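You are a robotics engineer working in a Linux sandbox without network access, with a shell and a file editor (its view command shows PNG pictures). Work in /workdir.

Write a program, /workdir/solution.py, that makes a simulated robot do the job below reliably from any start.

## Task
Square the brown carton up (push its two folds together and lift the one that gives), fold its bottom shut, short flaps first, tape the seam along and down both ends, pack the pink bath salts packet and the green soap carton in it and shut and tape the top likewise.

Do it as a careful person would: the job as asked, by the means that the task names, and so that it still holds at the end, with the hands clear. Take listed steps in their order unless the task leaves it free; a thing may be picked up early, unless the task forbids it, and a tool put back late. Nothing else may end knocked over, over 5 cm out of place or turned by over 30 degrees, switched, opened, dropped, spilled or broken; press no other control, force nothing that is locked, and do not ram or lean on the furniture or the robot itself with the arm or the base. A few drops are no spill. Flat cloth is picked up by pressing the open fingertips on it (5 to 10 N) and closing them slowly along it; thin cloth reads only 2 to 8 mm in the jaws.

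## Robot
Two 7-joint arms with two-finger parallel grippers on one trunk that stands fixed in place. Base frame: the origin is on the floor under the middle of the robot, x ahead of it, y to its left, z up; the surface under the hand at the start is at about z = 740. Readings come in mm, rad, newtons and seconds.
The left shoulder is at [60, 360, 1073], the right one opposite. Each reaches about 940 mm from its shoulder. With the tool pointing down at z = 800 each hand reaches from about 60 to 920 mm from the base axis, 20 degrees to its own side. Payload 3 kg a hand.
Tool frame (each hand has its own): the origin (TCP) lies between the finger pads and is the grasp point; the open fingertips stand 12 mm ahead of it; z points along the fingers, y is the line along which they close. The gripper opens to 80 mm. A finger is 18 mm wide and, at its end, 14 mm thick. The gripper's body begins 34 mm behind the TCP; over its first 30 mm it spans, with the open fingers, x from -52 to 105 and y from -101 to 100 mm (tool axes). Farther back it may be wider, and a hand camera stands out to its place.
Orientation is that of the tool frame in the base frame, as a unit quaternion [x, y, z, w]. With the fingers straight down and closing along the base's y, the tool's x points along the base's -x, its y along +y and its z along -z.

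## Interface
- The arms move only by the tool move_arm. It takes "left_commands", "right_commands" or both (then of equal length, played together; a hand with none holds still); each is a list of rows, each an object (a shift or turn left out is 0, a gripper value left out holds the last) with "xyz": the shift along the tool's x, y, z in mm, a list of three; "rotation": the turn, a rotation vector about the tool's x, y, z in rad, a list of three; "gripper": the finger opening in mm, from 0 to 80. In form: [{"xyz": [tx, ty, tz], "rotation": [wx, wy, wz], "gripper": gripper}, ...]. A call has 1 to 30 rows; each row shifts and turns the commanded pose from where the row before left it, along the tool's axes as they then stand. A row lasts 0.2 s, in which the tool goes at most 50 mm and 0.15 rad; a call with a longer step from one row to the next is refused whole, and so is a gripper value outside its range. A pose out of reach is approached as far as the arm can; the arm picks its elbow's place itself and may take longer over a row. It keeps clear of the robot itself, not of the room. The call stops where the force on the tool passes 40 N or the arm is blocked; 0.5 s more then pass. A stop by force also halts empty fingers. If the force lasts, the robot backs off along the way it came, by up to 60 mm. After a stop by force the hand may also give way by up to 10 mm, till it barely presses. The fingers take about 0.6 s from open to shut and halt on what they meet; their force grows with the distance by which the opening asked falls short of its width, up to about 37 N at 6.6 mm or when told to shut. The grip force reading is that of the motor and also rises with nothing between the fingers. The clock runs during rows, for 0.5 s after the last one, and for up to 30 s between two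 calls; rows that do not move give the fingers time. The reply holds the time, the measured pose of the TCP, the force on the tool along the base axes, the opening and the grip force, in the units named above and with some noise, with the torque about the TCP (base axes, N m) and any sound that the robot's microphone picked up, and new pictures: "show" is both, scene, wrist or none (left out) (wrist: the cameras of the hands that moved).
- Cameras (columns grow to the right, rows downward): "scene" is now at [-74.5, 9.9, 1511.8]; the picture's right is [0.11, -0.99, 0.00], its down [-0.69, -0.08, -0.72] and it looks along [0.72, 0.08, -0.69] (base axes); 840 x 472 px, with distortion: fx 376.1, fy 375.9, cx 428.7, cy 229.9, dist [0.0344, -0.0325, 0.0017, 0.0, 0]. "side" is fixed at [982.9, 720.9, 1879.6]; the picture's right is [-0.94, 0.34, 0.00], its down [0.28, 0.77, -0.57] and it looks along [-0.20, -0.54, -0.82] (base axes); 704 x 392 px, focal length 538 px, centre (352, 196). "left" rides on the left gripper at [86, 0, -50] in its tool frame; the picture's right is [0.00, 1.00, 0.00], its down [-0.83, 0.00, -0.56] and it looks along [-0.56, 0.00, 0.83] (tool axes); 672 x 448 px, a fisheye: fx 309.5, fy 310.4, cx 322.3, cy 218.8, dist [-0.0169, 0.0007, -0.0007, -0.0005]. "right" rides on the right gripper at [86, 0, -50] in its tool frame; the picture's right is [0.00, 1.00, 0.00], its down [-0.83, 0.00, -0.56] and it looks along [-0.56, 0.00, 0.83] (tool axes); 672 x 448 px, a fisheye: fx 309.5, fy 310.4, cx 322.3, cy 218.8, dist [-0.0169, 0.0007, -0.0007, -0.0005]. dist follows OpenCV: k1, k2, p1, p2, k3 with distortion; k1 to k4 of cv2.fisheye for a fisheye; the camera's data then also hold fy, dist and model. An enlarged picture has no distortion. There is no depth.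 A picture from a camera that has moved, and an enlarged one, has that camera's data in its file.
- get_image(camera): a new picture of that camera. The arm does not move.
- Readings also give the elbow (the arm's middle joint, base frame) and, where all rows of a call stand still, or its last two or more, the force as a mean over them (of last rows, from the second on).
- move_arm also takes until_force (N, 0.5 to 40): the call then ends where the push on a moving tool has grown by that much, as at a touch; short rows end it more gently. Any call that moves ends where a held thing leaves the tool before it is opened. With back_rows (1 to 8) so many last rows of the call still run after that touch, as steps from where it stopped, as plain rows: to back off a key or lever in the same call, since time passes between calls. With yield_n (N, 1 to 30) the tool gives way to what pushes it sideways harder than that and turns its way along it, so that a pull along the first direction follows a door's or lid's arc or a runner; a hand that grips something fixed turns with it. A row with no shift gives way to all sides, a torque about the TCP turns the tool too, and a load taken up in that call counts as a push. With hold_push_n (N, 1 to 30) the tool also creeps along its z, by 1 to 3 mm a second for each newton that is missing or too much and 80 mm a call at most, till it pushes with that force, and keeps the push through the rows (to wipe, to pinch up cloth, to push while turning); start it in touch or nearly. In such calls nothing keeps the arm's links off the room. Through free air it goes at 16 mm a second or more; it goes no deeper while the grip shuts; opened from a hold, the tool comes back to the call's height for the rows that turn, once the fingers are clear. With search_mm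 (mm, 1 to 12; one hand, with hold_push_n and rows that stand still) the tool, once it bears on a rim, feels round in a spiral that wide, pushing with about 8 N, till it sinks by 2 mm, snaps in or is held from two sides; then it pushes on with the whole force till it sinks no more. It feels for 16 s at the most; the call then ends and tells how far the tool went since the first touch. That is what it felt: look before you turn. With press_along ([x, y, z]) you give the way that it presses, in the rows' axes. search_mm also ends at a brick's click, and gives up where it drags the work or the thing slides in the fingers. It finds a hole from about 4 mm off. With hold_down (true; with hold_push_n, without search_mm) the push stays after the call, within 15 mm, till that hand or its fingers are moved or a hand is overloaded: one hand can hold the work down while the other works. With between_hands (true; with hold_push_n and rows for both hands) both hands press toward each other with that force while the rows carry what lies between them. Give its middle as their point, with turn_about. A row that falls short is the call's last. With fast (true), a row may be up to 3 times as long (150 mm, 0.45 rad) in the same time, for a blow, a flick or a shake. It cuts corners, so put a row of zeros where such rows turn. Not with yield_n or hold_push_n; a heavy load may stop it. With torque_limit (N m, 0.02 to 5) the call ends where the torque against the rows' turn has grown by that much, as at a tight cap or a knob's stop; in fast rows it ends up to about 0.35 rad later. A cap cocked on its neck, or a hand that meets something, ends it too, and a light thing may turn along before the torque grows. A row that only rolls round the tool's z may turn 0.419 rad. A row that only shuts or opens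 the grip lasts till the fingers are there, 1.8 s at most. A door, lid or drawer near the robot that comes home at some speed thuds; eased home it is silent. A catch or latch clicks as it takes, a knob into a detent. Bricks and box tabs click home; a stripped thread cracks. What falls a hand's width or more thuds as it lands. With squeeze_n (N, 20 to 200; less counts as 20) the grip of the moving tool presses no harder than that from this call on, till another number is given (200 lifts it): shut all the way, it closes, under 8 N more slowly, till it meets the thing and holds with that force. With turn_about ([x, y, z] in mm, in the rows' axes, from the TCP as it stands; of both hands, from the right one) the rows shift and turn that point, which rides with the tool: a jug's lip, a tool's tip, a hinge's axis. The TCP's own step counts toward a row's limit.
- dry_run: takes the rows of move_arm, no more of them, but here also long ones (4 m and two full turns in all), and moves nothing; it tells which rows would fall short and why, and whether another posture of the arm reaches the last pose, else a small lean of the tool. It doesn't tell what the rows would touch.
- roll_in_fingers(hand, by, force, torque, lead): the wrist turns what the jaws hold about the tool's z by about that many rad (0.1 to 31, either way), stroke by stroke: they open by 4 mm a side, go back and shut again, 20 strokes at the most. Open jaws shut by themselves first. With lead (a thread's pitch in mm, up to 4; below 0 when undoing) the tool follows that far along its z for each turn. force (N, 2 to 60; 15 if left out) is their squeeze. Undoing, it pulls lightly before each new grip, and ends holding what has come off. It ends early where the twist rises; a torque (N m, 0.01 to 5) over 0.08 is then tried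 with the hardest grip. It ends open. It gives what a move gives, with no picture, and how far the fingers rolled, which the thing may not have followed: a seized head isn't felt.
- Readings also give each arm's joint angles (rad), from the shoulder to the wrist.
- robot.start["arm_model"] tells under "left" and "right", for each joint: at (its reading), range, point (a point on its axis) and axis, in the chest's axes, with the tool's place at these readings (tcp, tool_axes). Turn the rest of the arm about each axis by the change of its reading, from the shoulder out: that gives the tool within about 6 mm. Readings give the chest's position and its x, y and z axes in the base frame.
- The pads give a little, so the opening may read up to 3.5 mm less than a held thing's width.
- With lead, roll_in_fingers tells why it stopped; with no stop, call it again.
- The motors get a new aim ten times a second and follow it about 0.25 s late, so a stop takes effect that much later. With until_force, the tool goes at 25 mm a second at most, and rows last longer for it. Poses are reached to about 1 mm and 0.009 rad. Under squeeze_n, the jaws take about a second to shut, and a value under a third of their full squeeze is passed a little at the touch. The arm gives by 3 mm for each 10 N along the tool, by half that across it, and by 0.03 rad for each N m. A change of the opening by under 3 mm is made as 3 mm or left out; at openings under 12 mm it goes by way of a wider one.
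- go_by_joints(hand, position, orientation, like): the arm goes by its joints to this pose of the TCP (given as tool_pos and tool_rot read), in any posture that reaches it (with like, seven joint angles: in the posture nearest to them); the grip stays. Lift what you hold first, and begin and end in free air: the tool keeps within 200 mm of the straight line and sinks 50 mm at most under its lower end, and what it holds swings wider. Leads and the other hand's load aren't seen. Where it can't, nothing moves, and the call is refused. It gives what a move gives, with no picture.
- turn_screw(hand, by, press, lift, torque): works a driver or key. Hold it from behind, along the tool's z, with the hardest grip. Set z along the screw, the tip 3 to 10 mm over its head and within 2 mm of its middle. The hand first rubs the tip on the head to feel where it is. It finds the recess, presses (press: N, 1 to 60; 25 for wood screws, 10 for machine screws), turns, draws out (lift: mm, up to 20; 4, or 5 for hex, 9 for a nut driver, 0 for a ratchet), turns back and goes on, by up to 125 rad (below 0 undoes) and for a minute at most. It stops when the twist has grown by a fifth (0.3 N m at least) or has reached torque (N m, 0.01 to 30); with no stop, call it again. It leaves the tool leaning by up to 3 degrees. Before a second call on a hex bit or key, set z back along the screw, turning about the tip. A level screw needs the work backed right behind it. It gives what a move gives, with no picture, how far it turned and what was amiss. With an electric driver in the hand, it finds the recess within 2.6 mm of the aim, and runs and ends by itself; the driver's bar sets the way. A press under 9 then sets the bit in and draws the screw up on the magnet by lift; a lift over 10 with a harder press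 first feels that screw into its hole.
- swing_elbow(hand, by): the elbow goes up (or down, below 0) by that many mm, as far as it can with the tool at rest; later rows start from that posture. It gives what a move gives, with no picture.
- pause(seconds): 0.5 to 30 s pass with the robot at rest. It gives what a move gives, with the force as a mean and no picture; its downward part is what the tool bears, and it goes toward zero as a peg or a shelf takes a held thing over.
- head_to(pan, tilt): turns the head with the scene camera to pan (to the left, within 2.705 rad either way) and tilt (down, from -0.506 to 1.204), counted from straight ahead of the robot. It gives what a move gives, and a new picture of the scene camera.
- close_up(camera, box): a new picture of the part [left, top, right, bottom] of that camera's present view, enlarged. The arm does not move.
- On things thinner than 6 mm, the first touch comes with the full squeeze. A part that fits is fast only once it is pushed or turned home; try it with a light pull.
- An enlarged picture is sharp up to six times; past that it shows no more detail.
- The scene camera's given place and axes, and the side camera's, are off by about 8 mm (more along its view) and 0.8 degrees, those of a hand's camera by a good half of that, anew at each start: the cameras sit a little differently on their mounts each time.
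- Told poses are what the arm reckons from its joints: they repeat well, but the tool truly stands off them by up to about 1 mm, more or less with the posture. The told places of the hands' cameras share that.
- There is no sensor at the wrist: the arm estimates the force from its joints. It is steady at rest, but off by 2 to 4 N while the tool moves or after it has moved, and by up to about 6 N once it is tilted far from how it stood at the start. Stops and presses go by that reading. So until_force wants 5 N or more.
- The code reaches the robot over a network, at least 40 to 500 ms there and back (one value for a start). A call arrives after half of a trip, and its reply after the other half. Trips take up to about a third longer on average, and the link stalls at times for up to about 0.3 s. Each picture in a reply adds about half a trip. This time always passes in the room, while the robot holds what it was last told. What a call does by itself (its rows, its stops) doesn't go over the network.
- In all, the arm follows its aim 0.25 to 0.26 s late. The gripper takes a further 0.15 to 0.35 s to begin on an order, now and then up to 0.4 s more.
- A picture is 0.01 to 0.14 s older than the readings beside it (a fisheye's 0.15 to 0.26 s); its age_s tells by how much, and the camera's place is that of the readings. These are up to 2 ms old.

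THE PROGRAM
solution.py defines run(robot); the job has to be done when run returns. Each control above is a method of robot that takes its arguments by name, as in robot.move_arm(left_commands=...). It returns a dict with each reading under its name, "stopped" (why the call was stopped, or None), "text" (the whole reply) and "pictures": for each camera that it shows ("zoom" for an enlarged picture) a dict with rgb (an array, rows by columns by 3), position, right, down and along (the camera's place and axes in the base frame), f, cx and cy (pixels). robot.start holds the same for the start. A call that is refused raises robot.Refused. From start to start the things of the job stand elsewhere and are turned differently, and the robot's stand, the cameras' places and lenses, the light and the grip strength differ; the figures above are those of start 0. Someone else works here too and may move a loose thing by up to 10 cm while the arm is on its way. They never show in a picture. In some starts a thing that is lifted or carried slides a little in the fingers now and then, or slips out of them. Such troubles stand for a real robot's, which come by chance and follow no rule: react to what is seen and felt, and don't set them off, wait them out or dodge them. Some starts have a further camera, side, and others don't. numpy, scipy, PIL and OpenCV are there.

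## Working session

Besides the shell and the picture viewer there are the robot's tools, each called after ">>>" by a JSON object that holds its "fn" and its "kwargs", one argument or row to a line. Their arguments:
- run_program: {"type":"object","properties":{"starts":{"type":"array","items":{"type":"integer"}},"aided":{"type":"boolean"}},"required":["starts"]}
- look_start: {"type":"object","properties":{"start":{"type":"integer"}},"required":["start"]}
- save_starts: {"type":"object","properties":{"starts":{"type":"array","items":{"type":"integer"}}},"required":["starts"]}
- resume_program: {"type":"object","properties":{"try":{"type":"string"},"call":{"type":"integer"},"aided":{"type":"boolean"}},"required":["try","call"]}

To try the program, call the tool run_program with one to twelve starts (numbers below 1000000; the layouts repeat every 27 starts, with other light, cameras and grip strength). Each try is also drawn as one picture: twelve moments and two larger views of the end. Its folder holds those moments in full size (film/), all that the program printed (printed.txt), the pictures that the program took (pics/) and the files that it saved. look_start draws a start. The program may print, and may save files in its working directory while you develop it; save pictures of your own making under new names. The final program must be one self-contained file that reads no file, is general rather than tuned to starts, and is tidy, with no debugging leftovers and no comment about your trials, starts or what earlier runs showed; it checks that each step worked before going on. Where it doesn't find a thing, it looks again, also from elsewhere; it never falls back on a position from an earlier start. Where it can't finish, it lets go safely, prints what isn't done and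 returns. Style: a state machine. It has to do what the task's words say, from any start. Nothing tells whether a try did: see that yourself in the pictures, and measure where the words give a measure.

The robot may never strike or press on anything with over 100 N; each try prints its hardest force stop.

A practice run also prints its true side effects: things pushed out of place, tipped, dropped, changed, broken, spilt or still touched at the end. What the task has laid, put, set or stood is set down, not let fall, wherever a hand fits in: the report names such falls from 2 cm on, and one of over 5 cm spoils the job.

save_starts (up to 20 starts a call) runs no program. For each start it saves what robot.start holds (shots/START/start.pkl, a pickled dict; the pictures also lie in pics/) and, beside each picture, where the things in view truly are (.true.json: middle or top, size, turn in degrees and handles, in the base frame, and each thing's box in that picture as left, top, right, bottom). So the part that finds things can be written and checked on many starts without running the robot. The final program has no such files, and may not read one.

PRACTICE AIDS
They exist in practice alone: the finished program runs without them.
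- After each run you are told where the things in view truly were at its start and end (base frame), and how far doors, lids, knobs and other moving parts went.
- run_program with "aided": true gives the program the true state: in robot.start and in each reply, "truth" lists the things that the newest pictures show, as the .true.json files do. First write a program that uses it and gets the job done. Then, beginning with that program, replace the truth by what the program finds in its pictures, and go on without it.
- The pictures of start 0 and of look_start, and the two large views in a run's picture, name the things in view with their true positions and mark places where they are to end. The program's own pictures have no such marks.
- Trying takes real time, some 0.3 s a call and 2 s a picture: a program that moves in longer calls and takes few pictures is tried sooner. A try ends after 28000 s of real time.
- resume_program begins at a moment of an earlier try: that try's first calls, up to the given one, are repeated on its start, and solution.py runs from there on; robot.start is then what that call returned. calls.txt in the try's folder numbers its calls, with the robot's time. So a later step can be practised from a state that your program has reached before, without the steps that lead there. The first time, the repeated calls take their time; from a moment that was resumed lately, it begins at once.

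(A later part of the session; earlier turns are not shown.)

```bash
cd /workdir/runs; for d in 095_* 096_*; do echo "== $d"; cat $d/printed.txt | cut -c1-170 | head -30; done 2>/dev/null | head -330
```

```text
== 095_start112
clear_space: the arm was stopped: stopped in row 5 (left hand): the force on the tool changed by as much as was asked; the commanded pose now lies on the row's line, as f
clear_space: the held thing has slipped out of the fingers
tape: 213 mm along the seam, 62 and 62 mm down the ends
tape: 213 mm along the seam, 90 and 90 mm down the ends
The carton is packed, and taped at the bottom and the top.
== 095_start113
clear_space: the fingers did not close on the pink packet
tape: 213 mm along the seam, 62 and 62 mm down the ends
tape: 213 mm along the seam, 90 and 90 mm down the ends
The carton is packed, and taped at the bottom and the top.
== 095_start114
tape: 213 mm along the seam, 62 and 62 mm down the ends
tape: 213 mm along the seam, 90 and 90 mm down the ends
The carton is packed, and taped at the bottom and the top.
== 095_start115
tape: 213 mm along the seam, 62 and 62 mm down the ends
tape: 213 mm along the seam, 90 and 90 mm down the ends
The carton is packed, and taped at the bottom and the top.
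== 095_start116
tape: 213 mm along the seam, 62 and 62 mm down the ends
tape: 213 mm along the seam, 90 and 90 mm down the ends
The carton is packed, and taped at the bottom and the top.
== 095_start117
tape: 213 mm along the seam, 62 and 62 mm down the ends
tape: 213 mm along the seam, 90 and 90 mm down the ends
The carton is packed, and taped at the bottom and the top.
== 095_start118
tape: 213 mm along the seam, 62 and 62 mm down the ends
tape: 213 mm along the seam, 90 and 90 mm down the ends
The carton is packed, and taped at the bottom and the top.
== 095_start119
tape: 213 mm along the seam, 62 and 62 mm down the ends
tape: 213 mm along the seam, 90 and 90 mm down the ends
The carton is packed, and taped at the bottom and the top.
== 095_start120
tape: 213 mm along the seam, 62 and 62 mm down the ends
tape: 213 mm along the seam, 90 and 90 mm down the ends
The carton is packed, and taped at the bottom and the top.
== 095_start121
tape_far_end: the held thing has slipped out of the fingers
tape: 213 mm along the seam, 62 and 62 mm down the ends
tape_far_end: the gun has slid in the fingers
tape_far_end: the held thing has slipped out of the fingers
tape_far_end: the held thing has slipped out of the fingers
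tape: 213 mm along the seam, 90 and 90 mm down the ends
The carton is packed, and taped at the bottom and the top.
== 095_start122
clear_space: the held thing has slipped out of the fingers
tape: 213 mm along the seam, 62 and 62 mm down the ends
tape: 213 mm along the seam, 90 and 90 mm down the ends
The carton is packed, and taped at the bottom and the top.
== 095_start123
tape: 213 mm along the seam, 62 and 62 mm down the ends
tape: 213 mm along the seam, 90 and 90 mm down the ends
The carton is packed, and taped at the bottom and the top.
== 096_start123457
tape: 213 mm along the seam, 62 and 62 mm down the ends
tape: 213 mm along the seam, 90 and 90 mm down the ends
The carton is packed, and taped at the bottom and the top.
== 096_start124
tape: 213 mm along the seam, 62 and 62 mm down the ends
pack: the arm was stopped: stopped in row 5 (left hand): the force on the tool changed by as much as was asked; the commanded pose now lies on the row's line, as far alon
tape: 213 mm along the seam, 90 and 90 mm down the ends
The carton is packed, and taped at the bottom and the top.
== 096_start125
tape: 213 mm along the seam, 62 and 62 mm down the ends
tape: 213 mm along the seam, 90 and 90 mm down the ends
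The carton is packed, and taped at the bottom and the top.
== 096_start126
tape: 213 mm along the seam, 62 and 62 mm down the ends
tape: 213 mm along the seam, 90 and 90 mm down the ends
The carton is packed, and taped at the bottom and the top.
== 096_start250003
tape: 213 mm along the seam, 62 and 62 mm down the ends
pack: the arm was stopped: stopped in row 5 (left hand): the force on the tool changed by as much as was asked; the commanded pose now lies on the row's line, as far alon
tape: 213 mm along the seam, 90 and 90 mm down the ends
The carton is packed, and taped at the bottom and the top.
== 096_start333331
clear_space: the arm was stopped: stopped in row 5 (left hand): the force on the tool changed by as much as was asked; the commanded pose now lies on the row's line, as f
tape: 213 mm along the seam, 62 and 62 mm down the ends
tape: 213 mm along the seam, 90 and 90 mm down the ends
The carton is packed, and taped at the bottom and the top.
== 096_start40571
tape: 213 mm along the seam, 62 and 62 mm down the ends
pack: the fingers did not close on the green packet
tape: 213 mm along the seam, 90 and 90 mm down the ends
The carton is packed, and taped at the bottom and the top.
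== 096_start471913
tape: 213 mm along the seam, 62 and 62 mm down the ends
pack: the held thing has slipped out of the fingers
pack: the held thing has slipped out of the fingers
tape: 213 mm along the seam, 90 and 90 mm down the ends
The carton is packed, and taped at the bottom and the top.
== 096_start582011
tape: 213 mm along the seam, 62 and 62 mm down the ends
pack: the held thing has slipped out of the fingers
tape: 213 mm along the seam, 90 and 90 mm down the ends
The carton is packed, and taped at the bottom and the top.
== 096_start690007
tape: 213 mm along the seam, 62 and 62 mm down the ends
tape: 213 mm along the seam, 90 and 90 mm down the ends
The carton is packed, and taped at the bottom and the top.
== 096_start777781
tape: 213 mm along the seam, 62 and 62 mm down the ends
tape: 213 mm along the seam, 90 and 90 mm down the ends
The carton is packed, and taped at the bottom and the top.
== 096_start901237
tape: 213 mm along the seam, 62 and 62 mm down the ends
tape: 213 mm along the seam, 90 and 90 mm down the ends
The carton is packed, and taped at the bottom and the top.
```

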